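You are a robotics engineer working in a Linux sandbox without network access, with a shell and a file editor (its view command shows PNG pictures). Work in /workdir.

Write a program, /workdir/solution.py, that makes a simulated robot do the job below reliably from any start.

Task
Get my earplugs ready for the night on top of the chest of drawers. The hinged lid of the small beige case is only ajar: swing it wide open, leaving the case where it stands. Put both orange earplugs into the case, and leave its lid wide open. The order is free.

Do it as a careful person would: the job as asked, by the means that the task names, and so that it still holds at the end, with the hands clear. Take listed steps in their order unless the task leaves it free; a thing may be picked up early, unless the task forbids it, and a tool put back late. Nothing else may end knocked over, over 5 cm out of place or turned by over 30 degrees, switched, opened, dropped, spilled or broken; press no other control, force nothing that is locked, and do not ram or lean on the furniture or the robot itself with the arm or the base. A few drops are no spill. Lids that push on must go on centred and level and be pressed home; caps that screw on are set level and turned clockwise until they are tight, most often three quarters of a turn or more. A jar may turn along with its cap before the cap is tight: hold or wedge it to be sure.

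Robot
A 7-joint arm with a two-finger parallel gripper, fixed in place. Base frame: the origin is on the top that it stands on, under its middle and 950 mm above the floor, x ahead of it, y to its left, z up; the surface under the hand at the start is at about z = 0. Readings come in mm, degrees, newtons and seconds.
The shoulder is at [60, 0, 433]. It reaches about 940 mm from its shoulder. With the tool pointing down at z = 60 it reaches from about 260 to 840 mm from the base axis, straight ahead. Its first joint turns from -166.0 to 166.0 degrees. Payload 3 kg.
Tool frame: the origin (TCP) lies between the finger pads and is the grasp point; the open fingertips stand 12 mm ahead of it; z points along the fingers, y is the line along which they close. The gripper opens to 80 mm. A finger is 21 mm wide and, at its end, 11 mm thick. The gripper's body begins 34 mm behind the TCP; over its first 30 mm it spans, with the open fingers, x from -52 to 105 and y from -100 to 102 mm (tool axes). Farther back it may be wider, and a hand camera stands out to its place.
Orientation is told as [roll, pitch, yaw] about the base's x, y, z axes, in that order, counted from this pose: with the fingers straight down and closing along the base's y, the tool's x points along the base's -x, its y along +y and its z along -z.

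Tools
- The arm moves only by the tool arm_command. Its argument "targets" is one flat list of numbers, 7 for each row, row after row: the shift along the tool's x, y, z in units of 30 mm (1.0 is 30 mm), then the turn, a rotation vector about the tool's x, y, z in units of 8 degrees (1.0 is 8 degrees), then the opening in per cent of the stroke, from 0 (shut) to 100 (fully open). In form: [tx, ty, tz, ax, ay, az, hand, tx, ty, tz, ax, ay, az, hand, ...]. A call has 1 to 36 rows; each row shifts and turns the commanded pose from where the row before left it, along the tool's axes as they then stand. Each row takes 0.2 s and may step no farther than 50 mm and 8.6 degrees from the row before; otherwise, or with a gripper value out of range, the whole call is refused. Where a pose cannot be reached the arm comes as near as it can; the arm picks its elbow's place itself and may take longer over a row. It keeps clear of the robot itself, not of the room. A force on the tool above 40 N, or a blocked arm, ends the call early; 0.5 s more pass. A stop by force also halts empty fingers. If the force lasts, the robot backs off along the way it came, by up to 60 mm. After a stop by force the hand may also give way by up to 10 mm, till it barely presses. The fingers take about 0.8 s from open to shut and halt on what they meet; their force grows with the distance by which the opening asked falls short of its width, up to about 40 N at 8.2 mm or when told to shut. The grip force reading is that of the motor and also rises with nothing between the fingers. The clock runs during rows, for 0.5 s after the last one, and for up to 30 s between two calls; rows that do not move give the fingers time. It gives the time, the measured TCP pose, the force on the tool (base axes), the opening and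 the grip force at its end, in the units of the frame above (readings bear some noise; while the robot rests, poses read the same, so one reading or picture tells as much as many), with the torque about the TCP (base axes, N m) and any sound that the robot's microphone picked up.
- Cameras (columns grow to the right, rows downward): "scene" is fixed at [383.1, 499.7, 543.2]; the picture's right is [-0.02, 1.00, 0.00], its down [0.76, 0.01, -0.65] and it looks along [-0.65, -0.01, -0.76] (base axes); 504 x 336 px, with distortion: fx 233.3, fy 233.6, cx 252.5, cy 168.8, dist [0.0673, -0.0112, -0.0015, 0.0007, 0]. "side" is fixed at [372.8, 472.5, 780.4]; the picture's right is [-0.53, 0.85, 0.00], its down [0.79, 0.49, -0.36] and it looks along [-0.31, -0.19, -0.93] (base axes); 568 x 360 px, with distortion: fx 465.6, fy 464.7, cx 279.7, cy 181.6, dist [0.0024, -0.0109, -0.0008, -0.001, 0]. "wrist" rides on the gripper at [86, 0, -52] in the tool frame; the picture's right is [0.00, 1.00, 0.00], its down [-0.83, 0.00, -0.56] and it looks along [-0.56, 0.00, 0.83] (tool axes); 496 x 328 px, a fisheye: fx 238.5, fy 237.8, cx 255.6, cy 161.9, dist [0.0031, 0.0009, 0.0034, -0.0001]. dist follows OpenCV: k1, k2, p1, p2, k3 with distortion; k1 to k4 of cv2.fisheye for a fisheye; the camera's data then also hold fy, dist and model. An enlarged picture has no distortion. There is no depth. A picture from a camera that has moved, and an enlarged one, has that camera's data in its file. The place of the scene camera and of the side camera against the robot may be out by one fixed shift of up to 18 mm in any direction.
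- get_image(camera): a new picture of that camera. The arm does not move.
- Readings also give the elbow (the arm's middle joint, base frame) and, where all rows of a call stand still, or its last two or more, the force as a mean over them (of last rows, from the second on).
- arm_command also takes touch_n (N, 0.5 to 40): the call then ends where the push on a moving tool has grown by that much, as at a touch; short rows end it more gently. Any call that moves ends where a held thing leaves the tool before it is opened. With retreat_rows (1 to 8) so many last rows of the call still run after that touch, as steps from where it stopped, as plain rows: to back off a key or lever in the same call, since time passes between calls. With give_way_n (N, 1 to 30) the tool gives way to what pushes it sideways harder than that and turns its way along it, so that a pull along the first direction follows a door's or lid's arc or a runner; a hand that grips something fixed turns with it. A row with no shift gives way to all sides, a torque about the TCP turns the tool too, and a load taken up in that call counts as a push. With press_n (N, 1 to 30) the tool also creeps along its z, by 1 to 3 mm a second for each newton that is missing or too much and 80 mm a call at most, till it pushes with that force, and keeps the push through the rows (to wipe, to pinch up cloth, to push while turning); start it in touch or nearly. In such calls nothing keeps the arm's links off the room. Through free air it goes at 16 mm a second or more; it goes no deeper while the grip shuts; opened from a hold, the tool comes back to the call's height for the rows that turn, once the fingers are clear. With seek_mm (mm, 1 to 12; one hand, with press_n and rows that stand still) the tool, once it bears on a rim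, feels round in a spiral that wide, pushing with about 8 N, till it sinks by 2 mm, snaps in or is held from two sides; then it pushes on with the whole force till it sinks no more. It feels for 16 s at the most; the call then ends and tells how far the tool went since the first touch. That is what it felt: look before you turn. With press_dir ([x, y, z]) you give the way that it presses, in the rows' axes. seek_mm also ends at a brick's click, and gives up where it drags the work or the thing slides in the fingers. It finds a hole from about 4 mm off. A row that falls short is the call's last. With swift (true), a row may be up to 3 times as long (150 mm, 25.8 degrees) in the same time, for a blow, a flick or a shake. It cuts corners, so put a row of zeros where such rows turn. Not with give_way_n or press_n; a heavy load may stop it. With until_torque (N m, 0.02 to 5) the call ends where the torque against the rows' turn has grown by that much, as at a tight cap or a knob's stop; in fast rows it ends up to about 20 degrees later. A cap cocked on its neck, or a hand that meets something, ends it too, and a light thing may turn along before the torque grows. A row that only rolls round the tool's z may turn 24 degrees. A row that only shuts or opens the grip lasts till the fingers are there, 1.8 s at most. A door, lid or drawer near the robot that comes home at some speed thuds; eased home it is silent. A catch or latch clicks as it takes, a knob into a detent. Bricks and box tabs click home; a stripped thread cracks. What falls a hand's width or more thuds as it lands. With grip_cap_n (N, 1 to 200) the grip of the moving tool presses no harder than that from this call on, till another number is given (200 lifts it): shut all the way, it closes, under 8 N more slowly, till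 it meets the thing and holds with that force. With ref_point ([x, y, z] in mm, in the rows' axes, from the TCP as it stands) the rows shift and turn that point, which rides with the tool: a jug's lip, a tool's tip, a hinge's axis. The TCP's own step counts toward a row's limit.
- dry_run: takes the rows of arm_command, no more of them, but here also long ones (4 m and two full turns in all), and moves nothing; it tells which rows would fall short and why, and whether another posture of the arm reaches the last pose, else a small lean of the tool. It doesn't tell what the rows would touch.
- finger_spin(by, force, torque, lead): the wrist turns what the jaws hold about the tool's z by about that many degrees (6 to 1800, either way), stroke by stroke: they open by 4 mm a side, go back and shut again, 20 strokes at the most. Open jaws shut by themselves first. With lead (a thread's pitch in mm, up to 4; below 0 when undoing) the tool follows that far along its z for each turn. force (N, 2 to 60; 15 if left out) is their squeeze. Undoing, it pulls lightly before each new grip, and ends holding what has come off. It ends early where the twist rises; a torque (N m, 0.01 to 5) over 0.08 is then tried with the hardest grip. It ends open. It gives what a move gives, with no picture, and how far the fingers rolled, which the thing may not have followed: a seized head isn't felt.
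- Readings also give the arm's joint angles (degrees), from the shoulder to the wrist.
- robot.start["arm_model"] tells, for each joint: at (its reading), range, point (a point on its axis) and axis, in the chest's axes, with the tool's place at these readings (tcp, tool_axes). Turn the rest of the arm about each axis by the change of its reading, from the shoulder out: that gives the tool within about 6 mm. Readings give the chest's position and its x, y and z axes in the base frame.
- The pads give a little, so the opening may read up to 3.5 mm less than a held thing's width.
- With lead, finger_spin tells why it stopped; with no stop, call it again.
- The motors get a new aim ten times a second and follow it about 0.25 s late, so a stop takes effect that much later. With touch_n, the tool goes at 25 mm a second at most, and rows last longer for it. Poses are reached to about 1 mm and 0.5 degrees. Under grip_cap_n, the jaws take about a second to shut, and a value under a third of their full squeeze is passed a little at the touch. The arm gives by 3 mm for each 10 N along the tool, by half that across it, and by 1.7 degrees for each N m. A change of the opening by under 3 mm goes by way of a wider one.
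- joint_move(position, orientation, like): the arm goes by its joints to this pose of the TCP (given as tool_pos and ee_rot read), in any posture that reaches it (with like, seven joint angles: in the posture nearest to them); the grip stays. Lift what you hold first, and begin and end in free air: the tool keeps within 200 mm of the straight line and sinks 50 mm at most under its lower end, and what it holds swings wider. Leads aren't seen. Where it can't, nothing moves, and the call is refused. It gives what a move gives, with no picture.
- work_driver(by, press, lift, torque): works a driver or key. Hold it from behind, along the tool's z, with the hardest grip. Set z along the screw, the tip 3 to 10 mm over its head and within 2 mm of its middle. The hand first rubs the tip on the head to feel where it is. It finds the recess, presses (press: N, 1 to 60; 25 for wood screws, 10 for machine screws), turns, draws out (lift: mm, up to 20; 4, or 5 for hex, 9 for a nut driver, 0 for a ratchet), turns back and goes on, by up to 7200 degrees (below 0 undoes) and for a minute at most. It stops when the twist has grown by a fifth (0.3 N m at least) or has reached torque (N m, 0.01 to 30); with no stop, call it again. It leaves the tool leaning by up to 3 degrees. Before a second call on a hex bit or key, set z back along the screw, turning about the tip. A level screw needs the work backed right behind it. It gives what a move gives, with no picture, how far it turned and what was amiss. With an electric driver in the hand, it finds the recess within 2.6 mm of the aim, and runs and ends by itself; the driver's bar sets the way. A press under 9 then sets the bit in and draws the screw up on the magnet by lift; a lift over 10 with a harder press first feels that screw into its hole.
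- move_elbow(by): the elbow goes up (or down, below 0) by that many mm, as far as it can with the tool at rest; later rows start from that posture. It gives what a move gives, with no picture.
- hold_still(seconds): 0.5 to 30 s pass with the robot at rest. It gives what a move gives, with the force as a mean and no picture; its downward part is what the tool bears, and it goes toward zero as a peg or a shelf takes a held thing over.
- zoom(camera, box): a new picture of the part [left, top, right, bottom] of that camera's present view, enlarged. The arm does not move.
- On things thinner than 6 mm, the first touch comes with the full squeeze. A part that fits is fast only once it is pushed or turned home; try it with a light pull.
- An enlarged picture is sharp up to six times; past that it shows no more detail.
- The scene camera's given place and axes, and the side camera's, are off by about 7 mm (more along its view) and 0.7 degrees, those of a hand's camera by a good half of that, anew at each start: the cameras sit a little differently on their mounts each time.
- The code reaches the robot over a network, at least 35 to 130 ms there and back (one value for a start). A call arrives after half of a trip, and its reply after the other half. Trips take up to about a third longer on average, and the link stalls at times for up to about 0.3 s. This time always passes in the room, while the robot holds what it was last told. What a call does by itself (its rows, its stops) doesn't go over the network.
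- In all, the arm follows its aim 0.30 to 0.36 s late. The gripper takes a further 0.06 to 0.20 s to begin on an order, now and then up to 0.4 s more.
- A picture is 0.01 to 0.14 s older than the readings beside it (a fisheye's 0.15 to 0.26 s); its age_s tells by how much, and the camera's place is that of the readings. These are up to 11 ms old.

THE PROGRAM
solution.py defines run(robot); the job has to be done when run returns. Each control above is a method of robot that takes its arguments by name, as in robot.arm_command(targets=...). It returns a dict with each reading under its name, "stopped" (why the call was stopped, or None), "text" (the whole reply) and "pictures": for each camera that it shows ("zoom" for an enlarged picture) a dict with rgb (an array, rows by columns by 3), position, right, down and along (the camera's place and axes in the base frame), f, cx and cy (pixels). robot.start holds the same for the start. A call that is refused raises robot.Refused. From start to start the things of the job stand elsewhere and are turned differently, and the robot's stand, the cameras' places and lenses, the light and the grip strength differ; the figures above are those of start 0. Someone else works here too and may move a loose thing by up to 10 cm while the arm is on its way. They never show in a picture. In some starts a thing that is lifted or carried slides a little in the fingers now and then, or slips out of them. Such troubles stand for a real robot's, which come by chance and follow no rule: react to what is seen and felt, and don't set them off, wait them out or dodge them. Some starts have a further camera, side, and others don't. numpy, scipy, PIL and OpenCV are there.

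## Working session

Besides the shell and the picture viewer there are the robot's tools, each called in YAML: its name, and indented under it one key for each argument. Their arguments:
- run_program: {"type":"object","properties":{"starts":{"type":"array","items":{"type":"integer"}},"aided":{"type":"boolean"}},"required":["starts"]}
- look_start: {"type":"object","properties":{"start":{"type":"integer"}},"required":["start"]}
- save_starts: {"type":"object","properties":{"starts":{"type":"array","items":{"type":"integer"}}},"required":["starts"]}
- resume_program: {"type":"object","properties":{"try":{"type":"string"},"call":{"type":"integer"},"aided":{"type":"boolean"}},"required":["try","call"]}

Start 0 reads:
time_s: 0.0
tool_pos: [30.0, 334.3, 291.7]
ee_rot: [0.0, 0.0, 0.0]
force: [-0.6, 0.5, 0.0]
moment: [0.02, -0.01, 0.02]
opening: 79.8
finger_force: 0.1
joint angles: [59.0, -29.2, 42.0, 165.0, 29.5, 41.5, 74.2]
elbow: [-40.1, -57.8, 740.0]
chest position: [0.2, -0.1, 432.8]
chest axes: [[1.0, 0.0, 0.0], [0.0, 1.0, 0.0], [0.0, 0.0, 1.0]]
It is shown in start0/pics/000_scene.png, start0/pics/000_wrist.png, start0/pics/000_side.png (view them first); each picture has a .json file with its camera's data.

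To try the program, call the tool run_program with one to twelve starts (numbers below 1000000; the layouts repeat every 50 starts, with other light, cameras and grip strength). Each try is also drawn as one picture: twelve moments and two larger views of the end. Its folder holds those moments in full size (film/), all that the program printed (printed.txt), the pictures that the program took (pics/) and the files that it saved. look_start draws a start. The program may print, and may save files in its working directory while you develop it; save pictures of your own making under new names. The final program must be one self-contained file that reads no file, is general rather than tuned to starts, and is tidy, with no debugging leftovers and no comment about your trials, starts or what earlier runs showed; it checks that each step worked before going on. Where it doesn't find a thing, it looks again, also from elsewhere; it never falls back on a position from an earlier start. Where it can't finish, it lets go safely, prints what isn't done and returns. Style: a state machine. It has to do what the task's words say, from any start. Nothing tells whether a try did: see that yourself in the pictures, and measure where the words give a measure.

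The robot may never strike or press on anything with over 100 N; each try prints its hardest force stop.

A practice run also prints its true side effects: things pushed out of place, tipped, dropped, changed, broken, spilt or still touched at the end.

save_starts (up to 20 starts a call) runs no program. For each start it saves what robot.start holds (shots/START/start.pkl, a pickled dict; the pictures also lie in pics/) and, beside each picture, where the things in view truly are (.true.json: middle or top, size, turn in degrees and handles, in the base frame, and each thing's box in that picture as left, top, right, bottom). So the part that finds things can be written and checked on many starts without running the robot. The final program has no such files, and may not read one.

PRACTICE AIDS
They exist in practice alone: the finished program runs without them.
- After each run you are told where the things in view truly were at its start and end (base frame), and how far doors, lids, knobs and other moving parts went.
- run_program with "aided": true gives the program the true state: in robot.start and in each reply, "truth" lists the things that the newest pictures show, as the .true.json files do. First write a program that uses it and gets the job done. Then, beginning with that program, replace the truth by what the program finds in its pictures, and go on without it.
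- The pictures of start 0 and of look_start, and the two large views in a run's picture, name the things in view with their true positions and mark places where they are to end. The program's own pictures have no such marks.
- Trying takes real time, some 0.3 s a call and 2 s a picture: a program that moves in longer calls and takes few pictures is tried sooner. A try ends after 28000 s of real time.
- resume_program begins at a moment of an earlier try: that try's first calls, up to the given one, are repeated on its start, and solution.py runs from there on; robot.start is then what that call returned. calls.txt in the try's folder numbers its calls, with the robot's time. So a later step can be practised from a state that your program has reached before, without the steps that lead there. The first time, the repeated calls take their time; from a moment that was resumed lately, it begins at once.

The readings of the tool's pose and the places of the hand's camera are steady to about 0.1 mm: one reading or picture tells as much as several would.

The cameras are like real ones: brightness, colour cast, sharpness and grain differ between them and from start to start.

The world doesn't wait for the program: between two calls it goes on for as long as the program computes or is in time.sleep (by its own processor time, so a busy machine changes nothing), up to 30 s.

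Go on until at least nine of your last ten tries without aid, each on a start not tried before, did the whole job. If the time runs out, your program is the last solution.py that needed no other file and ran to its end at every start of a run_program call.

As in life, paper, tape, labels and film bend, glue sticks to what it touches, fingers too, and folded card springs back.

```bash
cd /workdir; ls -laR . | head -50; nproc; free -g; python3 -c "import numpy, scipy, cv2, PIL; print(numpy.__version__, scipy.__version__, cv2.__version__, PIL.__version__)"; python3 --version; cat start0/pics/*.json
```

```text
.:
total 16
drwxr-xr-x  4 agent agent 4096 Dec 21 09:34 .
drwxr-xr-x 22 root  root  4096 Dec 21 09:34 ..
drwxr-xr-x  2 agent agent 4096 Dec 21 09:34 pics
drwxr-xr-x  3 agent agent 4096 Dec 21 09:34 start0

./pics:
total 8
drwxr-xr-x 2 agent agent 4096 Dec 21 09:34 .
drwxr-xr-x 4 agent agent 4096 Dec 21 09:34 ..

./start0:
total 12
drwxr-xr-x 3 agent agent 4096 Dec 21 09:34 .
drwxr-xr-x 4 agent agent 4096 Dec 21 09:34 ..
drwxr-xr-x 2 agent agent 4096 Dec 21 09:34 pics

./start0/pics:
total 672
drwxr-xr-x 2 agent agent   4096 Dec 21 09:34 .
drwxr-xr-x 3 agent agent   4096 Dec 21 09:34 ..
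-rw-r--r-- 1 agent agent    273 Jan  1  1970 000_scene.json
-rw-r--r-- 1 agent agent 206771 Jan  1  1970 000_scene.png
-rw-r--r-- 1 agent agent    273 Jan  1  1970 000_side.json
-rw-r--r-- 1 agent agent 245434 Jan  1  1970 000_side.png
-rw-r--r-- 1 agent agent    267 Jan  1  1970 000_wrist.json
-rw-r--r-- 1 agent agent 212475 Jan  1  1970 000_wrist.png
2
               total        used        free      shared  buff/cache   available
Mem:               3           0           3           0           0           3
Swap:              0           0           0
2.3.5 1.16.1 4.12.0 12.3.0
Python 3.13.15
{"position": [383.1, 499.7, 543.2], "right": [-0.0164, 0.9999, 0.0], "down": [0.764, 0.0125, -0.6451], "along": [-0.6451, -0.0106, -0.7641], "f": 233.3, "cx": 252.5, "cy": 168.8, "fy": 233.6, "dist": [0.0673, -0.0112, -0.0015, 0.0007, 0], "model": "radial", "age_s": 0.021}{"position": [372.8, 472.5, 780.4], "right": [-0.5257, 0.8507, 0.0], "down": [0.7938, 0.4906, -0.3595], "along": [-0.3058, -0.189, -0.9331], "f": 465.6, "cx": 279.7, "cy": 181.6, "fy": 464.7, "dist": [0.0024, -0.0109, -0.0008, -0.001, 0], "model": "radial", "age_s": 0.041}{"position": [-55.5, 334.6, 343.1], "right": [-0.0007, 1.0, -0.0006], "down": [0.8265, 0.001, 0.563], "along": [0.563, -0.0001, -0.8265], "f": 238.5, "cx": 255.6, "cy": 161.9, "fy": 237.8, "dist": [0.0031, 0.0009, 0.0034, -0.0001], "model": "fisheye", "age_s": 0.226}
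```

View /workdir/start0/pics/000_scene.png

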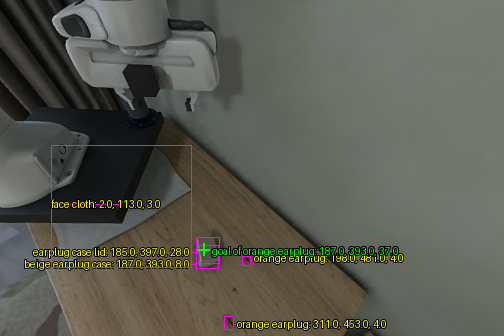

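View /workdir/start0/pics/000_wrist.png

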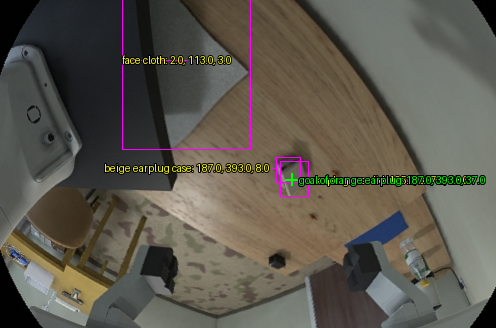

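View /workdir/start0/pics/000_side.png

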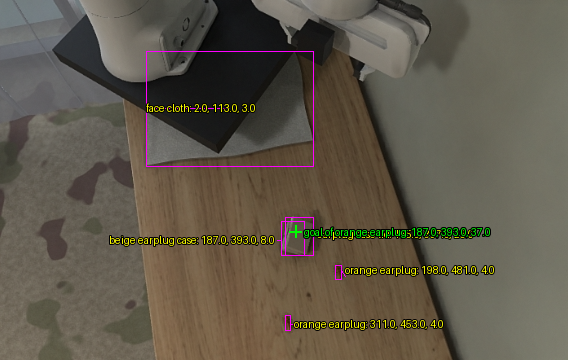

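save_starts:
  starts: [0,1,2,3,4,5,6,7,8,9,10,11,12,13,14,15,16,17,18,19]

```text
shots/0: start.pkl, pics/000_scene.true.json, pics/000_wrist.true.json, pics/000_side.true.json
shots/1: start.pkl, pics/000_scene.true.json, pics/000_wrist.true.json, pics/000_side.true.json
shots/2: start.pkl, pics/000_scene.true.json, pics/000_wrist.true.json, pics/000_side.true.json
shots/3: start.pkl, pics/000_scene.true.json, pics/000_wrist.true.json, pics/000_side.true.json
shots/4: start.pkl, pics/000_scene.true.json, pics/000_wrist.true.json, pics/000_side.true.json
shots/5: start.pkl, pics/000_scene.true.json, pics/000_wrist.true.json, pics/000_side.true.json
shots/6: start.pkl, pics/000_scene.true.json, pics/000_wrist.true.json, pics/000_side.true.json
shots/7: start.pkl, pics/000_scene.true.json, pics/000_wrist.true.json, pics/000_side.true.json
shots/8: start.pkl, pics/000_scene.true.json, pics/000_wrist.true.json, pics/000_side.true.json
shots/9: start.pkl, pics/000_scene.true.json, pics/000_wrist.true.json, pics/000_side.true.json
shots/10: start.pkl, pics/000_scene.true.json, pics/000_wrist.true.json, pics/000_side.true.json
shots/11: start.pkl, pics/000_scene.true.json, pics/000_wrist.true.json, pics/000_side.true.json
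shots/12: start.pkl, pics/000_scene.true.json, pics/000_wrist.true.json, pics/000_side.true.json
shots/13: start.pkl, pics/000_scene.true.json, pics/000_wrist.true.json, pics/000_side.true.json
shots/14: start.pkl, pics/000_scene.true.json, pics/000_wrist.true.json, pics/000_side.true.json
shots/15: start.pkl, pics/000_scene.true.json, pics/000_wrist.true.json, pics/000_side.true.json
shots/16: start.pkl, pics/000_scene.true.json, pics/000_wrist.true.json, pics/000_side.true.json
shots/17: start.pkl, pics/000_scene.true.json, pics/000_wrist.true.json, pics/000_side.true.json
shots/18: start.pkl, pics/000_scene.true.json, pics/000_wrist.true.json, pics/000_side.true.json
shots/19: start.pkl, pics/000_scene.true.json, pics/000_wrist.true.json, pics/000_side.true.json
```

```bash
cd /workdir; ls shots/0 shots/0/pics shots/1/pics; cat shots/0/pics/*.true.json; python3 -c "
import pickle
s=pickle.load(open('shots/0/start.pkl','rb'))
for k,v in s.items():
    if k=='pictures':
        for c,p in v.items(): print(c,{a:(b if a!='rgb' else b.shape) for a,b in p.items()})
    else: print(k,repr(v))
"
```

```text
shots/0:
pics
start.pkl

shots/0/pics:
000_scene.json
000_scene.png
000_scene.true.json
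000_side.json
000_side.png
000_side.true.json
000_wrist.json
000_wrist.png
000_wrist.true.json

shots/1/pics:
000_scene.json
000_scene.png
000_scene.true.json
000_side.json
000_side.png
000_side.true.json
000_wrist.json
000_wrist.png
000_wrist.true.json
{"time_s": 0.0, "things": [{"name": "earplug case lid", "centre": [185.0, 397.0, 28.0], "moves": "turns", "axis": [-0.95, -0.32, 0.0], "pivot": [180.0, 413.0, 15.0], "now": 29.6, "shut_open": [0.0, 115.0], "box": [196, 237, 219, 263]}, {"name": "orange earplug", "centre": [198.0, 481.0, 4.0], "size": [8.0, 8.0, 24.0], "yaw": 135.0, "tilt": 90, "foot_top_z": [0.0, 8.0], "box": [242, 256, 250, 265]}, {"name": "beige earplug case", "centre": [187.0, 393.0, 8.0], "size": [52.0, 40.0, 15.0], "yaw": 19.0, "tilt": 0, "foot_top_z": [0.0, 15.0], "box": [196, 245, 218, 268]}, {"name": "orange earplug", "centre": [311.0, 453.0, 4.0], "size": [8.0, 8.0, 24.0], "yaw": 135.0, "tilt": 90, "foot_top_z": [0.0, 8.0], "box": [224, 316, 233, 329]}, {"name": "face cloth", "centre": [2.0, 113.0, 3.0], "corners": [[-8.0, -109.0, 3.0], [214.0, 96.0, 3.0], [13.0, 324.0, 3.0], [-209.0, 119.0, 3.0]], "top_z": 5.0, "box": [51, 145, 191, 267]}]}{"time_s": 0.0, "things": [{"name": "earplug case lid", "centre": [185.0, 397.0, 28.0], "moves": "turns", "axis": [-0.95, -0.32, 0.0], "pivot": [180.0, 413.0, 15.0], "now": 29.6, "shut_open": [0.0, 115.0], "box": [285, 217, 313, 255]}, {"name": "orange earplug", "centre": [198.0, 481.0, 4.0], "size": [8.0, 8.0, 24.0], "yaw": 135.0, "tilt": 90, "foot_top_z": [0.0, 8.0], "box": [335, 265, 341, 279]}, {"name": "beige earplug case", "centre": [187.0, 393.0, 8.0], "size": [52.0, 40.0, 15.0], "yaw": 19.0, "tilt": 0, "foot_top_z": [0.0, 15.0], "box": [281, 221, 304, 255]}, {"name": "orange earplug", "centre": [311.0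, 453.0, 4.0], "size": [8.0, 8.0, 24.0], "yaw": 135.0, "tilt": 90, "foot_top_z": [0.0, 8.0], "box": [285, 315, 290, 330]}, {"name": "face cloth", "centre": [2.0, 113.0, 3.0], "corners": [[-8.0, -109.0, 3.0], [214.0, 96.0, 3.0], [13.0, 324.0, 3.0], [-209.0, 119.0, 3.0]], "top_z": 5.0, "box": [146, 51, 313, 166]}]}{"time_s": 0.0, "things": [{"name": "earplug case lid", "centre": [185.0, 397.0, 28.0], "moves": "turns", "axis": [-0.95, -0.32, 0.0], "pivot": [180.0, 413.0, 15.0], "now": 29.6, "shut_open": [0.0, 115.0], "box": [280, 161, 308, 196]}, {"name": "orange earplug", "centre": [198.0, 481.0, 4.0], "size": [8.0, 8.0, 24.0], "yaw": 135.0, "tilt": 90, "foot_top_z": [0.0, 8.0]}, {"name": "beige earplug case", "centre": [187.0, 393.0, 8.0], "size": [52.0, 40.0, 15.0], "yaw": 19.0, "tilt": 0, "foot_top_z": [0.0, 15.0], "box": [276, 157, 300, 182]}, {"name": "orange earplug", "centre": [311.0, 453.0, 4.0], "size": [8.0, 8.0, 24.0], "yaw": 135.0, "tilt": 90, "foot_top_z": [0.0, 8.0]}, {"name": "face cloth", "centre": [2.0, 113.0, 3.0], "corners": [[-8.0, -109.0, 3.0], [214.0, 96.0, 3.0], [13.0, 324.0, 3.0], [-209.0, 119.0, 3.0]], "top_z": 5.0, "box": [122, -34, 250, 149]}]}stopped None
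text 'time_s: 0.0\ntool_pos: [30.0, 334.3, 291.7]\nee_rot: [0.0, 0.0, 0.0]\nforce: [-0.6, 0.5, 0.0]\nmoment: [0.02, -0.01, 0.02]\nopening: 79.8\nfinger_force: 0.1\njoint angles: [59.0, -29.2, 42.0, 165.0, 29.5, 41.5, 74.2]\nelbow: [-40.1, -57.8, 740.0]\nchest position: [0.2, -0.1, 432.8]\nchest axes: [[1.0, 0.0, 0.0], [0.0, 1.0, 0.0], [0.0, 0.0, 1.0]]'
time_s 0.0
tool_pos [30.0, 334.3, 291.7]
ee_rot [0.0, 0.0, 0.0]
force [-0.6, 0.5, 0.0]
moment [0.02, -0.01, 0.02]
opening 79.8
finger_force 0.1
joint angles [59.0, -29.2, 42.0, 165.0, 29.5, 41.5, 74.2]
elbow [-40.1, -57.8, 740.0]
chest position [0.2, -0.1, 432.8]
chest axes [[1.0, 0.0, 0.0], [0.0, 1.0, 0.0], [0.0, 0.0, 1.0]]
scene {'position': array([383.1, 499.7, 543.2]), 'right': array([-0.0164,  0.9999,  0.    ]), 'down': array([ 0.764 ,  0.0125, -0.6451]), 'along': array([-0.6451, -0.0106, -0.7641]), 'f': 233.3, 'cx': 252.5, 'cy': 168.8, 'fy': 233.6, 'dist': array([ 0.0673, -0.0112, -0.0015,  0.0007,  0.    ]), 'model': 'radial', 'age_s': 0.021, 'rgb': (336, 504, 3)}
wrist {'position': array([-55.5, 334.6, 343.1]), 'right': array([-7.e-04,  1.e+00, -6.e-04]), 'down': array([0.8265, 0.001 , 0.563 ]), 'along': array([ 5.630e-01, -1.000e-04, -8.265e-01]), 'f': 238.5, 'cx': 255.6, 'cy': 161.9, 'fy': 237.8, 'dist': array([ 0.0031,  0.0009,  0.0034, -0.0001]), 'model': 'fisheye', 'age_s': 0.226, 'rgb': (328, 496, 3)}
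side {'position': array([372.8, 472.5, 780.4]), 'right': array([-0.5257,  0.8507,  0.    ]), 'down': array([ 0.7938,  0.4906, -0.3595]), 'along': array([-0.3058, -0.189 , -0.9331]), 'f': 465.6, 'cx': 279.7, 'cy': 181.6, 'fy': 464.7, 'dist': array([ 0.0024, -0.0109, -0.0008, -0.001 ,  0.    ]), 'model': 'radial', 'age_s': 0.041, 'rgb': (360, 568, 3)}
arm_model {'at': [58.96, -29.18, 41.97, 164.96, 29.49, 41.49, 74.15], 'range': [[-164.0, 164.0], [-99.0, 99.0], [-164.0, 164.0], [6.0, 174.0], [-164.0, 164.0], [-33.0, 179.0], [-209.0, 119.0]], 'point': [[60.0, 0.0, 0.0], [60.0, 0.0, 0.0], [-19.4, -132.0, 275.9], [-39.1, -57.7, 305.8], [6.0, 249.9, 65.8], [6.0, 249.9, 65.8], [30.0, 334.5, -41.2]], 'axis': [[0.0, 0.0, 1.0], [-0.8568, 0.5156, 0.0], [-0.2514, -0.4178, 0.8731], [-0.9381, -0.1169, -0.3261], [0.1809, 0.6373, -0.7491], [-0.962, 0.2732, 0.0], [-0.0001, 0.0, -1.0]], 'slides': [False, False, False, False, False, False, False], 'tcp': [30.0, 334.5, -141.2], 'tool_axes': [[-1.0, 0.0001, 0.0001], [0.0001, 1.0, 0.0], [-0.0001, 0.0, -1.0]]}
```

save_starts:
  starts: [20,21,22,23,24,25,26,27,28,29,30,31,32,33,34,35,36,37,38,39]

```text
shots/20: start.pkl, pics/000_scene.true.json, pics/000_wrist.true.json, pics/000_side.true.json
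shots/21: start.pkl, pics/000_scene.true.json, pics/000_wrist.true.json, pics/000_side.true.json
shots/22: start.pkl, pics/000_scene.true.json, pics/000_wrist.true.json, pics/000_side.true.json
shots/23: start.pkl, pics/000_scene.true.json, pics/000_wrist.true.json, pics/000_side.true.json
shots/24: start.pkl, pics/000_scene.true.json, pics/000_wrist.true.json, pics/000_side.true.json
shots/25: start.pkl, pics/000_scene.true.json, pics/000_wrist.true.json, pics/000_side.true.json
shots/26: start.pkl, pics/000_scene.true.json, pics/000_wrist.true.json, pics/000_side.true.json
shots/27: start.pkl, pics/000_scene.true.json, pics/000_wrist.true.json, pics/000_side.true.json
shots/28: start.pkl, pics/000_scene.true.json, pics/000_wrist.true.json, pics/000_side.true.json
shots/29: start.pkl, pics/000_scene.true.json, pics/000_wrist.true.json, pics/000_side.true.json
shots/30: start.pkl, pics/000_scene.true.json, pics/000_wrist.true.json, pics/000_side.true.json
shots/31: start.pkl, pics/000_scene.true.json, pics/000_wrist.true.json, pics/000_side.true.json
shots/32: start.pkl, pics/000_scene.true.json, pics/000_wrist.true.json, pics/000_side.true.json
shots/33: start.pkl, pics/000_scene.true.json, pics/000_wrist.true.json, pics/000_side.true.json
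shots/34: start.pkl, pics/000_scene.true.json, pics/000_wrist.true.json, pics/000_side.true.json
shots/35: start.pkl, pics/000_scene.true.json, pics/000_wrist.true.json, pics/000_side.true.json
shots/36: start.pkl, pics/000_scene.true.json, pics/000_wrist.true.json, pics/000_side.true.json
shots/37: start.pkl, pics/000_scene.true.json, pics/000_wrist.true.json, pics/000_side.true.json
shots/38: start.pkl, pics/000_scene.true.json, pics/000_wrist.true.json, pics/000_side.true.json
shots/39: start.pkl, pics/000_scene.true.json, pics/000_wrist.true.json, pics/000_side.true.json
```

```bash
cd /workdir; cat > tab.py <<'E'
import pickle,json,glob,numpy as np,sys
for i in range(0,int(sys.argv[1])):
    s=pickle.load(open(f'shots/{i}/start.pkl','rb'))
    t=json.load(open(f'shots/{i}/pics/000_scene.true.json'))['things']
    print('==',i,s['tool_pos'],s['ee_rot'],list(s['pictures']),s['joint angles'])
    for x in t:
        if x['name']=='face cloth': continue
        print('   ',{k:v for k,v in x.items() if k not in('box','moves')})
E
python3 tab.py 20
```

```text
== 0 [30.0, 334.3, 291.7] [0.0, 0.0, 0.0] ['scene', 'wrist', 'side'] [59.0, -29.2, 42.0, 165.0, 29.5, 41.5, 74.2]
    {'name': 'earplug case lid', 'centre': [185.0, 397.0, 28.0], 'axis': [-0.95, -0.32, 0.0], 'pivot': [180.0, 413.0, 15.0], 'now': 29.6, 'shut_open': [0.0, 115.0]}
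    {'name': 'orange earplug', 'centre': [198.0, 481.0, 4.0], 'size': [8.0, 8.0, 24.0], 'yaw': 135.0, 'tilt': 90, 'foot_top_z': [0.0, 8.0]}
    {'name': 'beige earplug case', 'centre': [187.0, 393.0, 8.0], 'size': [52.0, 40.0, 15.0], 'yaw': 19.0, 'tilt': 0, 'foot_top_z': [0.0, 15.0]}
    {'name': 'orange earplug', 'centre': [311.0, 453.0, 4.0], 'size': [8.0, 8.0, 24.0], 'yaw': 135.0, 'tilt': 90, 'foot_top_z': [0.0, 8.0]}
== 1 [354.5, 426.9, 332.9] [0.0, 0.0, 0.0] ['scene', 'wrist', 'side'] [55.0, 2.4, 0.4, 131.2, 0.0, 46.4, 55.4]
    {'name': 'earplug case lid', 'centre': [144.0, 369.0, 28.0], 'axis': [0.79, 0.61, 0.0], 'pivot': [154.0, 355.0, 15.0], 'now': 29.6, 'shut_open': [0.0, 115.0]}
    {'name': 'orange earplug', 'centre': [163.0, 445.0, 4.0], 'size': [8.0, 8.0, 24.0], 'yaw': 135.0, 'tilt': 90, 'foot_top_z': [0.0, 8.0]}
    {'name': 'beige earplug case', 'centre': [141.0, 372.0, 8.0], 'size': [52.0, 40.0, 15.0], 'yaw': -143.0, 'tilt': 0, 'foot_top_z': [0.0, 15.0]}
    {'name': 'orange earplug', 'centre': [276.0, 417.0, 4.0], 'size': [8.0, 8.0, 24.0], 'yaw': 135.0, 'tilt': 90, 'foot_top_z': [0.0, 8.0]}
    {'name': 'black usb charger', 'centre': [438.0, 354.0, 13.0], 'size': [26.0, 28.0, 52.0], 'yaw': -135.0, 'tilt': 90, 'foot_top_z': [0.0, 26.0]}
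== 2 [535.1, -108.5, 472.8] [0.0, 0.0, 0.0] ['scene', 'wrist', 'side'] [-11.5, -12.1, -1.2, 125.8, -0.3, 66.2, -12.6]
    {'name': 'earplug case lid', 'centre': [383.0, -473.0, 178.0], 'axis': [-0.96, -0.29, 0.0], 'pivot': [378.0, -457.0, 165.0], 'now': 29.6, 'shut_open': [0.0, 115.0]}
    {'name': 'orange earplug', 'centre': [226.0, -368.0, 154.0], 'size': [8.0, 8.0, 24.0], 'yaw': -135.0, 'tilt': 90, 'foot_top_z': [150.0, 158.0]}
    {'name': 'beige earplug case', 'centre': [384.0, -477.0, 158.0], 'size': [52.0, 40.0, 15.0], 'yaw': 17.0, 'tilt': 0, 'foot_top_z': [150.0, 165.0]}
    {'name': 'orange earplug', 'centre': [255.0, -255.0, 154.0], 'size': [8.0, 8.0, 24.0], 'yaw': -135.0, 'tilt': 90, 'foot_top_z': [150.0, 158.0]}
    {'name': 'black usb charger', 'centre': [318.0, -92.0, 163.0], 'size': [26.0, 28.0, 52.0], 'yaw': -45.0, 'tilt': 90, 'foot_top_z': [150.0, 176.0]}
== 3 [538.8, 131.7, 257.9] [0.0, 0.0, 0.0] ['scene', 'wrist', 'side'] [15.4, 7.6, 0.0, 138.0, 0.0, 34.4, 15.3]
    {'name': 'earplug case lid', 'centre': [282.0, 266.0, 28.0], 'axis': [-0.21, -0.98, 0.0], 'pivot': [265.0, 269.0, 15.0], 'now': 29.6, 'shut_open': [0.0, 115.0]}
    {'name': 'orange earplug', 'centre': [430.0, 150.0, 4.0], 'size': [8.0, 8.0, 24.0], 'yaw': 90.0, 'tilt': 90, 'foot_top_z': [0.0, 8.0]}
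    {'name': 'beige earplug case', 'centre': [286.0, 265.0, 8.0], 'size': [52.0, 40.0, 15.0], 'yaw': 78.0, 'tilt': 0, 'foot_top_z': [0.0, 15.0]}
    {'name': 'orange earplug', 'centre': [490.0, 50.0, 4.0], 'size': [8.0, 8.0, 24.0], 'yaw': 90.0, 'tilt': 90, 'foot_top_z': [0.0, 8.0]}
    {'name': 'black usb charger', 'centre': [560.0, -110.0, 13.0], 'size': [26.0, 28.0, 52.0], 'yaw': -180.0, 'tilt': 90, 'foot_top_z': [0.0, 26.0]}
== 4 [28.9, 334.7, 288.5] [0.0, 0.0, 0.0] ['scene', 'wrist', 'side'] [58.9, -28.5, 42.4, 165.1, 29.6, 40.7, 74.3]
    {'name': 'earplug case lid', 'centre': [252.0, 503.0, 28.0], 'axis': [0.99, -0.14, 0.0], 'pivot': [249.0, 486.0, 15.0], 'now': 29.6, 'shut_open': [0.0, 115.0]}
    {'name': 'orange earplug', 'centre': [198.0, 481.0, 4.0], 'size': [8.0, 8.0, 24.0], 'yaw': 135.0, 'tilt': 90, 'foot_top_z': [0.0, 8.0]}
    {'name': 'beige earplug case', 'centre': [252.0, 507.0, 8.0], 'size': [52.0, 40.0, 15.0], 'yaw': 172.0, 'tilt': 0, 'foot_top_z': [0.0, 15.0]}
    {'name': 'orange earplug', 'centre': [311.0, 453.0, 4.0], 'size': [8.0, 8.0, 24.0], 'yaw': 135.0, 'tilt': 90, 'foot_top_z': [0.0, 8.0]}
== 5 [328.6, -426.7, 422.8] [0.0, 0.0, 0.0] ['scene', 'wrist', 'side'] [-56.8, -6.8, -1.0, 127.7, -0.1, 59.0, -57.7]
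    {'name': 'earplug case lid', 'centre': [257.0, -177.0, 178.0], 'axis': [0.67, -0.74, 0.0], 'pivot': [244.0, -189.0, 165.0], 'now': 29.6, 'shut_open': [0.0, 115.0]}
    {'name': 'orange earplug', 'centre': [226.0, -368.0, 154.0], 'size': [8.0, 8.0, 24.0], 'yaw': -135.0, 'tilt': 90, 'foot_top_z': [150.0, 158.0]}
    {'name': 'beige earplug case', 'centre': [260.0, -175.0, 158.0], 'size': [52.0, 40.0, 15.0], 'yaw': 132.0, 'tilt': 0, 'foot_top_z': [150.0, 165.0]}
    {'name': 'orange earplug', 'centre': [255.0, -255.0, 154.0], 'size': [8.0, 8.0, 24.0], 'yaw': -135.0, 'tilt': 90, 'foot_top_z': [150.0, 158.0]}
    {'name': 'black usb charger', 'centre': [318.0, -92.0, 163.0], 'size': [26.0, 28.0, 52.0], 'yaw': -45.0, 'tilt': 90, 'foot_top_z': [150.0, 176.0]}
    {'name': 'top chest drawer', 'centre': [463.0, -386.0, 10.0], 'handles': [[725.0, -408.0, 31.0], [441.0, -124.0, 31.0]], 'axis': [0.71, 0.71, 0.0], 'now': 0.0, 'shut_open': [0.0, 343.0]}
== 6 [694.5, 0.4, 199.8] [0.0, 0.0, 0.0] ['scene', 'wrist', 'side'] [-5.2, 33.0, 5.5, 108.1, -4.7, 39.0, 3.1]
    {'name': 'earplug case lid', 'centre': [270.0, 392.0, 28.0], 'axis': [-0.16, 0.99, 0.0], 'pivot': [287.0, 395.0, 15.0], 'now': 29.6, 'shut_open': [0.0, 115.0]}
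    {'name': 'orange earplug', 'centre': [198.0, 481.0, 4.0], 'size': [8.0, 8.0, 24.0], 'yaw': 135.0, 'tilt': 90, 'foot_top_z': [0.0, 8.0]}
    {'name': 'beige earplug case', 'centre': [266.0, 392.0, 8.0], 'size': [52.0, 40.0, 15.0], 'yaw': -81.0, 'tilt': 0, 'foot_top_z': [0.0, 15.0]}
    {'name': 'orange earplug', 'centre': [311.0, 453.0, 4.0], 'size': [8.0, 8.0, 24.0], 'yaw': 135.0, 'tilt': 90, 'foot_top_z': [0.0, 8.0]}
== 7 [499.1, 155.8, 432.5] [0.0, 0.0, 0.0] ['scene', 'wrist', 'side'] [16.3, -13.9, 3.1, 133.9, 0.9, 60.1, 18.9]
    {'name': 'earplug case lid', 'centre': [600.0, 153.0, 178.0], 'axis': [0.78, 0.63, 0.0], 'pivot': [610.0, 140.0, 165.0], 'now': 29.6, 'shut_open': [0.0, 115.0]}
    {'name': 'orange earplug', 'centre': [420.0, -100.0, 154.0], 'size': [8.0, 8.0, 24.0], 'yaw': -90.0, 'tilt': 90, 'foot_top_z': [150.0, 158.0]}
    {'name': 'beige earplug case', 'centre': [597.0, 156.0, 158.0], 'size': [52.0, 40.0, 15.0], 'yaw': -141.0, 'tilt': 0, 'foot_top_z': [150.0, 165.0]}
    {'name': 'orange earplug', 'centre': [360.0, 0.0, 154.0], 'size': [8.0, 8.0, 24.0], 'yaw': -90.0, 'tilt': 90, 'foot_top_z': [150.0, 158.0]}
    {'name': 'black usb charger', 'centre': [290.0, 160.0, 163.0], 'size': [26.0, 28.0, 52.0], 'yaw': 0.0, 'tilt': 90, 'foot_top_z': [150.0, 176.0]}
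    {'name': 'top chest drawer', 'centre': [600.0, 54.0, 10.0], 'handles': [[801.0, 224.0, 31.0], [399.0, 224.0, 31.0]], 'axis': [0.0, 1.0, 0.0], 'now': 0.0, 'shut_open': [0.0, 343.0]}
== 8 [412.7, -64.4, 386.7] [0.0, 0.0, 0.0] ['scene', 'wrist', 'side'] [-6.0, -31.0, -4.3, 155.9, -2.7, 55.0, -8.1]
    {'name': 'earplug case lid', 'centre': [618.0, 73.0, 178.0], 'axis': [0.55, 0.84, 0.0], 'pivot': [633.0, 63.0, 165.0], 'now': 29.6, 'shut_open': [0.0, 115.0]}
    {'name': 'orange earplug', 'centre': [420.0, -100.0, 154.0], 'size': [8.0, 8.0, 24.0], 'yaw': -90.0, 'tilt': 90, 'foot_top_z': [150.0, 158.0]}
    {'name': 'beige earplug case', 'centre': [615.0, 75.0, 158.0], 'size': [52.0, 40.0, 15.0], 'yaw': -123.0, 'tilt': 0, 'foot_top_z': [150.0, 165.0]}
    {'name': 'orange earplug', 'centre': [360.0, 0.0, 154.0], 'size': [8.0, 8.0, 24.0], 'yaw': -90.0, 'tilt': 90, 'foot_top_z': [150.0, 158.0]}
    {'name': 'black usb charger', 'centre': [290.0, 160.0, 163.0], 'size': [26.0, 28.0, 52.0], 'yaw': 0.0, 'tilt': 90, 'foot_top_z': [150.0, 176.0]}
    {'name': 'top chest drawer', 'centre': [600.0, 54.0, 10.0], 'handles': [[801.0, 224.0, 31.0], [399.0, 224.0, 31.0]], 'axis': [0.0, 1.0, 0.0], 'now': 0.0, 'shut_open': [0.0, 343.0]}
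== 9 [-6.7, 335.8, 337.3] [0.0, 0.0, 0.0] ['scene', 'wrist', 'side'] [73.0, -32.8, 30.8, 161.8, 21.5, 49.2, 85.2]
    {'name': 'earplug case lid', 'centre': [198.0, 385.0, 28.0], 'axis': [0.05, -1.0, 0.0], 'pivot': [181.0, 384.0, 15.0], 'now': 29.6, 'shut_open': [0.0, 115.0]}
    {'name': 'orange earplug', 'centre': [163.0, 445.0, 4.0], 'size': [8.0, 8.0, 24.0], 'yaw': 135.0, 'tilt': 90, 'foot_top_z': [0.0, 8.0]}
    {'name': 'beige earplug case', 'centre': [202.0, 385.0, 8.0], 'size': [52.0, 40.0, 15.0], 'yaw': 93.0, 'tilt': 0, 'foot_top_z': [0.0, 15.0]}
    {'name': 'orange earplug', 'centre': [276.0, 417.0, 4.0], 'size': [8.0, 8.0, 24.0], 'yaw': 135.0, 'tilt': 90, 'foot_top_z': [0.0, 8.0]}
== 10 [565.3, 89.4, 339.6] [0.0, 0.0, 0.0] ['scene', 'wrist', 'side'] [7.1, 0.9, 3.0, 132.0, -0.1, 47.1, 10.1]
    {'name': 'earplug case lid', 'centre': [378.0, 129.0, 178.0], 'axis': [0.59, -0.81, 0.0], 'pivot': [364.0, 119.0, 165.0], 'now': 29.6, 'shut_open': [0.0, 115.0]}
    {'name': 'orange earplug', 'centre': [420.0, -100.0, 154.0], 'size': [8.0, 8.0, 24.0], 'yaw': -90.0, 'tilt': 90, 'foot_top_z': [150.0, 158.0]}
    {'name': 'beige earplug case', 'centre': [381.0, 131.0, 158.0], 'size': [52.0, 40.0, 15.0], 'yaw': 126.0, 'tilt': 0, 'foot_top_z': [150.0, 165.0]}
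    {'name': 'orange earplug', 'centre': [360.0, 0.0, 154.0], 'size': [8.0, 8.0, 24.0], 'yaw': -90.0, 'tilt': 90, 'foot_top_z': [150.0, 158.0]}
    {'name': 'black usb charger', 'centre': [290.0, 160.0, 163.0], 'size': [26.0, 28.0, 52.0], 'yaw': 0.0, 'tilt': 90, 'foot_top_z': [150.0, 176.0]}
    {'name': 'top chest drawer', 'centre': [600.0, 54.0, 10.0], 'handles': [[801.0, 224.0, 31.0], [399.0, 224.0, 31.0]], 'axis': [0.0, 1.0, 0.0], 'now': 0.0, 'shut_open': [0.0, 343.0]}
== 11 [488.3, 273.7, 322.2] [0.0, 0.0, 0.0] ['scene', 'wrist', 'side'] [32.5, 1.9, 0.0, 133.8, 0.0, 44.4, 32.6]
    {'name': 'earplug case lid', 'centre': [369.0, 474.0, 28.0], 'axis': [-0.89, -0.46, 0.0], 'pivot': [362.0, 489.0, 15.0], 'now': 29.6, 'shut_open': [0.0, 115.0]}
    {'name': 'orange earplug', 'centre': [198.0, 481.0, 4.0], 'size': [8.0, 8.0, 24.0], 'yaw': 135.0, 'tilt': 90, 'foot_top_z': [0.0, 8.0]}
    {'name': 'beige earplug case', 'centre': [371.0, 470.0, 8.0], 'size': [52.0, 40.0, 15.0], 'yaw': 27.0, 'tilt': 0, 'foot_top_z': [0.0, 15.0]}
    {'name': 'orange earplug', 'centre': [311.0, 453.0, 4.0], 'size': [8.0, 8.0, 24.0], 'yaw': 135.0, 'tilt': 90, 'foot_top_z': [0.0, 8.0]}
    {'name': 'black usb charger', 'centre': [474.0, 389.0, 13.0], 'size': [26.0, 28.0, 52.0], 'yaw': -135.0, 'tilt': 90, 'foot_top_z': [0.0, 26.0]}
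== 12 [312.3, -124.1, 425.5] [0.0, 0.0, 0.0] ['scene', 'wrist', 'side'] [-1.0, -55.1, -22.7, 161.8, -19.4, 72.1, -8.3]
    {'name': 'earplug case lid', 'centre': [484.0, 141.0, 178.0], 'axis': [1.0, 0.07, 0.0], 'pivot': [485.0, 124.0, 165.0], 'now': 29.6, 'shut_open': [0.0, 115.0]}
    {'name': 'orange earplug', 'centre': [420.0, -100.0, 154.0], 'size': [8.0, 8.0, 24.0], 'yaw': -90.0, 'tilt': 90, 'foot_top_z': [150.0, 158.0]}
    {'name': 'beige earplug case', 'centre': [484.0, 145.0, 158.0], 'size': [52.0, 40.0, 15.0], 'yaw': -176.0, 'tilt': 0, 'foot_top_z': [150.0, 165.0]}
    {'name': 'orange earplug', 'centre': [360.0, 0.0, 154.0], 'size': [8.0, 8.0, 24.0], 'yaw': -90.0, 'tilt': 90, 'foot_top_z': [150.0, 158.0]}
    {'name': 'black usb charger', 'centre': [290.0, 160.0, 163.0], 'size': [26.0, 28.0, 52.0], 'yaw': 0.0, 'tilt': 90, 'foot_top_z': [150.0, 176.0]}
== 13 [306.8, -136.5, 472.7] [0.0, 0.0, 0.0] ['scene', 'wrist', 'side'] [-25.4, -52.1, -2.9, 156.0, -2.3, 76.1, -26.6]
    {'name': 'earplug case lid', 'centre': [567.0, 177.0, 178.0], 'axis': [-0.39, 0.92, 0.0], 'pivot': [582.0, 184.0, 165.0], 'now': 29.6, 'shut_open': [0.0, 115.0]}
    {'name': 'orange earplug', 'centre': [420.0, -100.0, 154.0], 'size': [8.0, 8.0, 24.0], 'yaw': -90.0, 'tilt': 90, 'foot_top_z': [150.0, 158.0]}
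    {'name': 'beige earplug case', 'centre': [563.0, 176.0, 158.0], 'size': [52.0, 40.0, 15.0], 'yaw': -67.0, 'tilt': 0, 'foot_top_z': [150.0, 165.0]}
    {'name': 'orange earplug', 'centre': [360.0, 0.0, 154.0], 'size': [8.0, 8.0, 24.0], 'yaw': -90.0, 'tilt': 90, 'foot_top_z': [150.0, 158.0]}
    {'name': 'black usb charger', 'centre': [290.0, 160.0, 163.0], 'size': [26.0, 28.0, 52.0], 'yaw': 0.0, 'tilt': 90, 'foot_top_z': [150.0, 176.0]}
== 14 [349.8, 332.7, 429.2] [0.0, 0.0, 0.0] ['scene', 'wrist', 'side'] [47.1, -18.1, 1.8, 138.5, 0.6, 59.7, 48.5]
    {'name': 'earplug case lid', 'centre': [507.0, 136.0, 178.0], 'axis': [-0.76, 0.65, 0.0], 'pivot': [518.0, 149.0, 165.0], 'now': 29.6, 'shut_open': [0.0, 115.0]}
    {'name': 'orange earplug', 'centre': [420.0, -100.0, 154.0], 'size': [8.0, 8.0, 24.0], 'yaw': -90.0, 'tilt': 90, 'foot_top_z': [150.0, 158.0]}
    {'name': 'beige earplug case', 'centre': [504.0, 133.0, 158.0], 'size': [52.0, 40.0, 15.0], 'yaw': -41.0, 'tilt': 0, 'foot_top_z': [150.0, 165.0]}
    {'name': 'orange earplug', 'centre': [360.0, 0.0, 154.0], 'size': [8.0, 8.0, 24.0], 'yaw': -90.0, 'tilt': 90, 'foot_top_z': [150.0, 158.0]}
    {'name': 'black usb charger', 'centre': [290.0, 160.0, 163.0], 'size': [26.0, 28.0, 52.0], 'yaw': 0.0, 'tilt': 90, 'foot_top_z': [150.0, 176.0]}
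== 15 [224.3, 404.1, 292.1] [0.0, 0.0, 0.0] ['scene', 'wrist', 'side'] [64.2, -5.7, 3.7, 148.6, 0.6, 37.1, 67.4]
    {'name': 'earplug case lid', 'centre': [66.0, 341.0, 28.0], 'axis': [-0.8, 0.61, 0.0], 'pivot': [76.0, 355.0, 15.0], 'now': 29.6, 'shut_open': [0.0, 115.0]}
    {'name': 'orange earplug', 'centre': [198.0, 481.0, 4.0], 'size': [8.0, 8.0, 24.0], 'yaw': 135.0, 'tilt': 90, 'foot_top_z': [0.0, 8.0]}
    {'name': 'beige earplug case', 'centre': [64.0, 338.0, 8.0], 'size': [52.0, 40.0, 15.0], 'yaw': -37.0, 'tilt': 0, 'foot_top_z': [0.0, 15.0]}
    {'name': 'orange earplug', 'centre': [311.0, 453.0, 4.0], 'size': [8.0, 8.0, 24.0], 'yaw': 135.0, 'tilt': 90, 'foot_top_z': [0.0, 8.0]}
    {'name': 'black usb charger', 'centre': [474.0, 389.0, 13.0], 'size': [26.0, 28.0, 52.0], 'yaw': -135.0, 'tilt': 90, 'foot_top_z': [0.0, 26.0]}
== 16 [547.8, 76.0, 270.8] [0.0, 0.0, 0.0] ['scene', 'wrist', 'side'] [8.4, 5.6, 0.4, 138.3, -0.1, 36.1, 8.9]
    {'name': 'earplug case lid', 'centre': [300.0, 327.0, 28.0], 'axis': [-0.11, 0.99, 0.0], 'pivot': [316.0, 329.0, 15.0], 'now': 29.6, 'shut_open': [0.0, 115.0]}
    {'name': 'orange earplug', 'centre': [198.0, 481.0, 4.0], 'size': [8.0, 8.0, 24.0], 'yaw': 135.0, 'tilt': 90, 'foot_top_z': [0.0, 8.0]}
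    {'name': 'beige earplug case', 'centre': [296.0, 327.0, 8.0], 'size': [52.0, 40.0, 15.0], 'yaw': -84.0, 'tilt': 0, 'foot_top_z': [0.0, 15.0]}
    {'name': 'orange earplug', 'centre': [311.0, 453.0, 4.0], 'size': [8.0, 8.0, 24.0], 'yaw': 135.0, 'tilt': 90, 'foot_top_z': [0.0, 8.0]}
    {'name': 'black usb charger', 'centre': [474.0, 389.0, 13.0], 'size': [26.0, 28.0, 52.0], 'yaw': -135.0, 'tilt': 90, 'foot_top_z': [0.0, 26.0]}
== 17 [20.8, 378.4, 338.0] [0.0, 0.0, 0.0] ['scene', 'wrist', 'side'] [63.4, -25.1, 34.0, 155.5, 18.8, 47.3, 81.8]
    {'name': 'earplug case lid', 'centre': [364.0, 412.0, 28.0], 'axis': [0.69, -0.73, 0.0], 'pivot': [352.0, 401.0, 15.0], 'now': 29.6, 'shut_open': [0.0, 115.0]}
    {'name': 'orange earplug', 'centre': [198.0, 481.0, 4.0], 'size': [8.0, 8.0, 24.0], 'yaw': 135.0, 'tilt': 90, 'foot_top_z': [0.0, 8.0]}
    {'name': 'beige earplug case', 'centre': [367.0, 415.0, 8.0], 'size': [52.0, 40.0, 15.0], 'yaw': 133.0, 'tilt': 0, 'foot_top_z': [0.0, 15.0]}
    {'name': 'orange earplug', 'centre': [311.0, 453.0, 4.0], 'size': [8.0, 8.0, 24.0], 'yaw': 135.0, 'tilt': 90, 'foot_top_z': [0.0, 8.0]}
== 18 [311.1, 394.3, 316.1] [0.0, 0.0, 0.0] ['scene', 'wrist', 'side'] [55.0, -3.7, 2.5, 141.8, 0.2, 41.9, 57.3]
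    {'name': 'earplug case lid', 'centre': [385.0, 375.0, 28.0], 'axis': [0.89, 0.45, 0.0], 'pivot': [393.0, 360.0, 15.0], 'now': 29.6, 'shut_open': [0.0, 115.0]}
    {'name': 'orange earplug', 'centre': [198.0, 481.0, 4.0], 'size': [8.0, 8.0, 24.0], 'yaw': 135.0, 'tilt': 90, 'foot_top_z': [0.0, 8.0]}
    {'name': 'beige earplug case', 'centre': [383.0, 379.0, 8.0], 'size': [52.0, 40.0, 15.0], 'yaw': -153.0, 'tilt': 0, 'foot_top_z': [0.0, 15.0]}
    {'name': 'orange earplug', 'centre': [311.0, 453.0, 4.0], 'size': [8.0, 8.0, 24.0], 'yaw': 135.0, 'tilt': 90, 'foot_top_z': [0.0, 8.0]}
    {'name': 'black usb charger', 'centre': [474.0, 389.0, 13.0], 'size': [26.0, 28.0, 52.0], 'yaw': -135.0, 'tilt': 90, 'foot_top_z': [0.0, 26.0]}
== 19 [356.0, 351.2, 229.4] [0.0, 0.0, 0.0] ['scene', 'wrist', 'side'] [49.7, 6.7, 0.2, 145.4, 0.0, 27.9, 49.9]
    {'name': 'earplug case lid', 'centre': [101.0, 511.0, 28.0], 'axis': [0.41, 0.91, 0.0], 'pivot': [116.0, 504.0, 15.0], 'now': 29.6, 'shut_open': [0.0, 115.0]}
    {'name': 'orange earplug', 'centre': [163.0, 445.0, 4.0], 'size': [8.0, 8.0, 24.0], 'yaw': 135.0, 'tilt': 90, 'foot_top_z': [0.0, 8.0]}
    {'name': 'beige earplug case', 'centre': [97.0, 513.0, 8.0], 'size': [52.0, 40.0, 15.0], 'yaw': -114.0, 'tilt': 0, 'foot_top_z': [0.0, 15.0]}
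    {'name': 'orange earplug', 'centre': [276.0, 417.0, 4.0], 'size': [8.0, 8.0, 24.0], 'yaw': 135.0, 'tilt': 90, 'foot_top_z': [0.0, 8.0]}
    {'name': 'black usb charger', 'centre': [438.0, 354.0, 13.0], 'size': [26.0, 28.0, 52.0], 'yaw': -135.0, 'tilt': 90, 'foot_top_z': [0.0, 26.0]}
```

save_starts:
  starts: [40,41,42,43,44,45,46,47,48,49]

```text
shots/40: start.pkl, pics/000_scene.true.json, pics/000_wrist.true.json, pics/000_side.true.json
shots/41: start.pkl, pics/000_scene.true.json, pics/000_wrist.true.json, pics/000_side.true.json
shots/42: start.pkl, pics/000_scene.true.json, pics/000_wrist.true.json, pics/000_side.true.json
shots/43: start.pkl, pics/000_scene.true.json, pics/000_wrist.true.json, pics/000_side.true.json
shots/44: start.pkl, pics/000_scene.true.json, pics/000_wrist.true.json, pics/000_side.true.json
shots/45: start.pkl, pics/000_scene.true.json, pics/000_wrist.true.json, pics/000_side.true.json
shots/46: start.pkl, pics/000_scene.true.json, pics/000_wrist.true.json, pics/000_side.true.json
shots/47: start.pkl, pics/000_scene.true.json, pics/000_wrist.true.json, pics/000_side.true.json
shots/48: start.pkl, pics/000_scene.true.json, pics/000_wrist.true.json, pics/000_side.true.json
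shots/49: start.pkl, pics/000_scene.true.json, pics/000_wrist.true.json, pics/000_side.true.json
```

```bash
cd /workdir; cat > mont.py <<'E'
import pickle,sys,numpy as np,cv2
def mont(ims,cols,name,cell=None):
    h=max(i.shape[0] for i in ims); w=max(i.shape[1] for i in ims)
    if cell: w,h=cell
    rows=(len(ims)+cols-1)//cols
    M=np.zeros((rows*h,cols*w,3),np.uint8)
    for k,i in enumerate(ims):
        if cell:
            s=min(w/i.shape[1],h/i.shape[0]); i=cv2.resize(i,(int(i.shape[1]*s),int(i.shape[0]*s)),interpolation=cv2.INTER_AREA if s<1 else cv2.INTER_CUBIC)
        M[k//cols*h:k//cols*h+i.shape[0],k%cols*w:k%cols*w+i.shape[1]]=i
    cv2.imwrite(name,M[...,::-1])
if __name__=='__main__':
    ims=[]
    for i in sys.argv[2:]:
        s=pickle.load(open(f'shots/{i}/start.pkl','rb'))
        for c in('scene','side','wrist'):
            im=s['pictures'][c]['rgb'].copy() if c in s['pictures'] else np.zeros((100,100,3),np.uint8)
            cv2.putText(im,f'{i} {c}',(5,15),0,.5,(255,255,0),1)
            ims.append(im)
    mont(ims,3,sys.argv[1])
E
mkdir -p v; python3 mont.py v/a.png 1 2 3 5;python3 mont.py v/b.png 7 8 12 15
```

```text
(no output)
```

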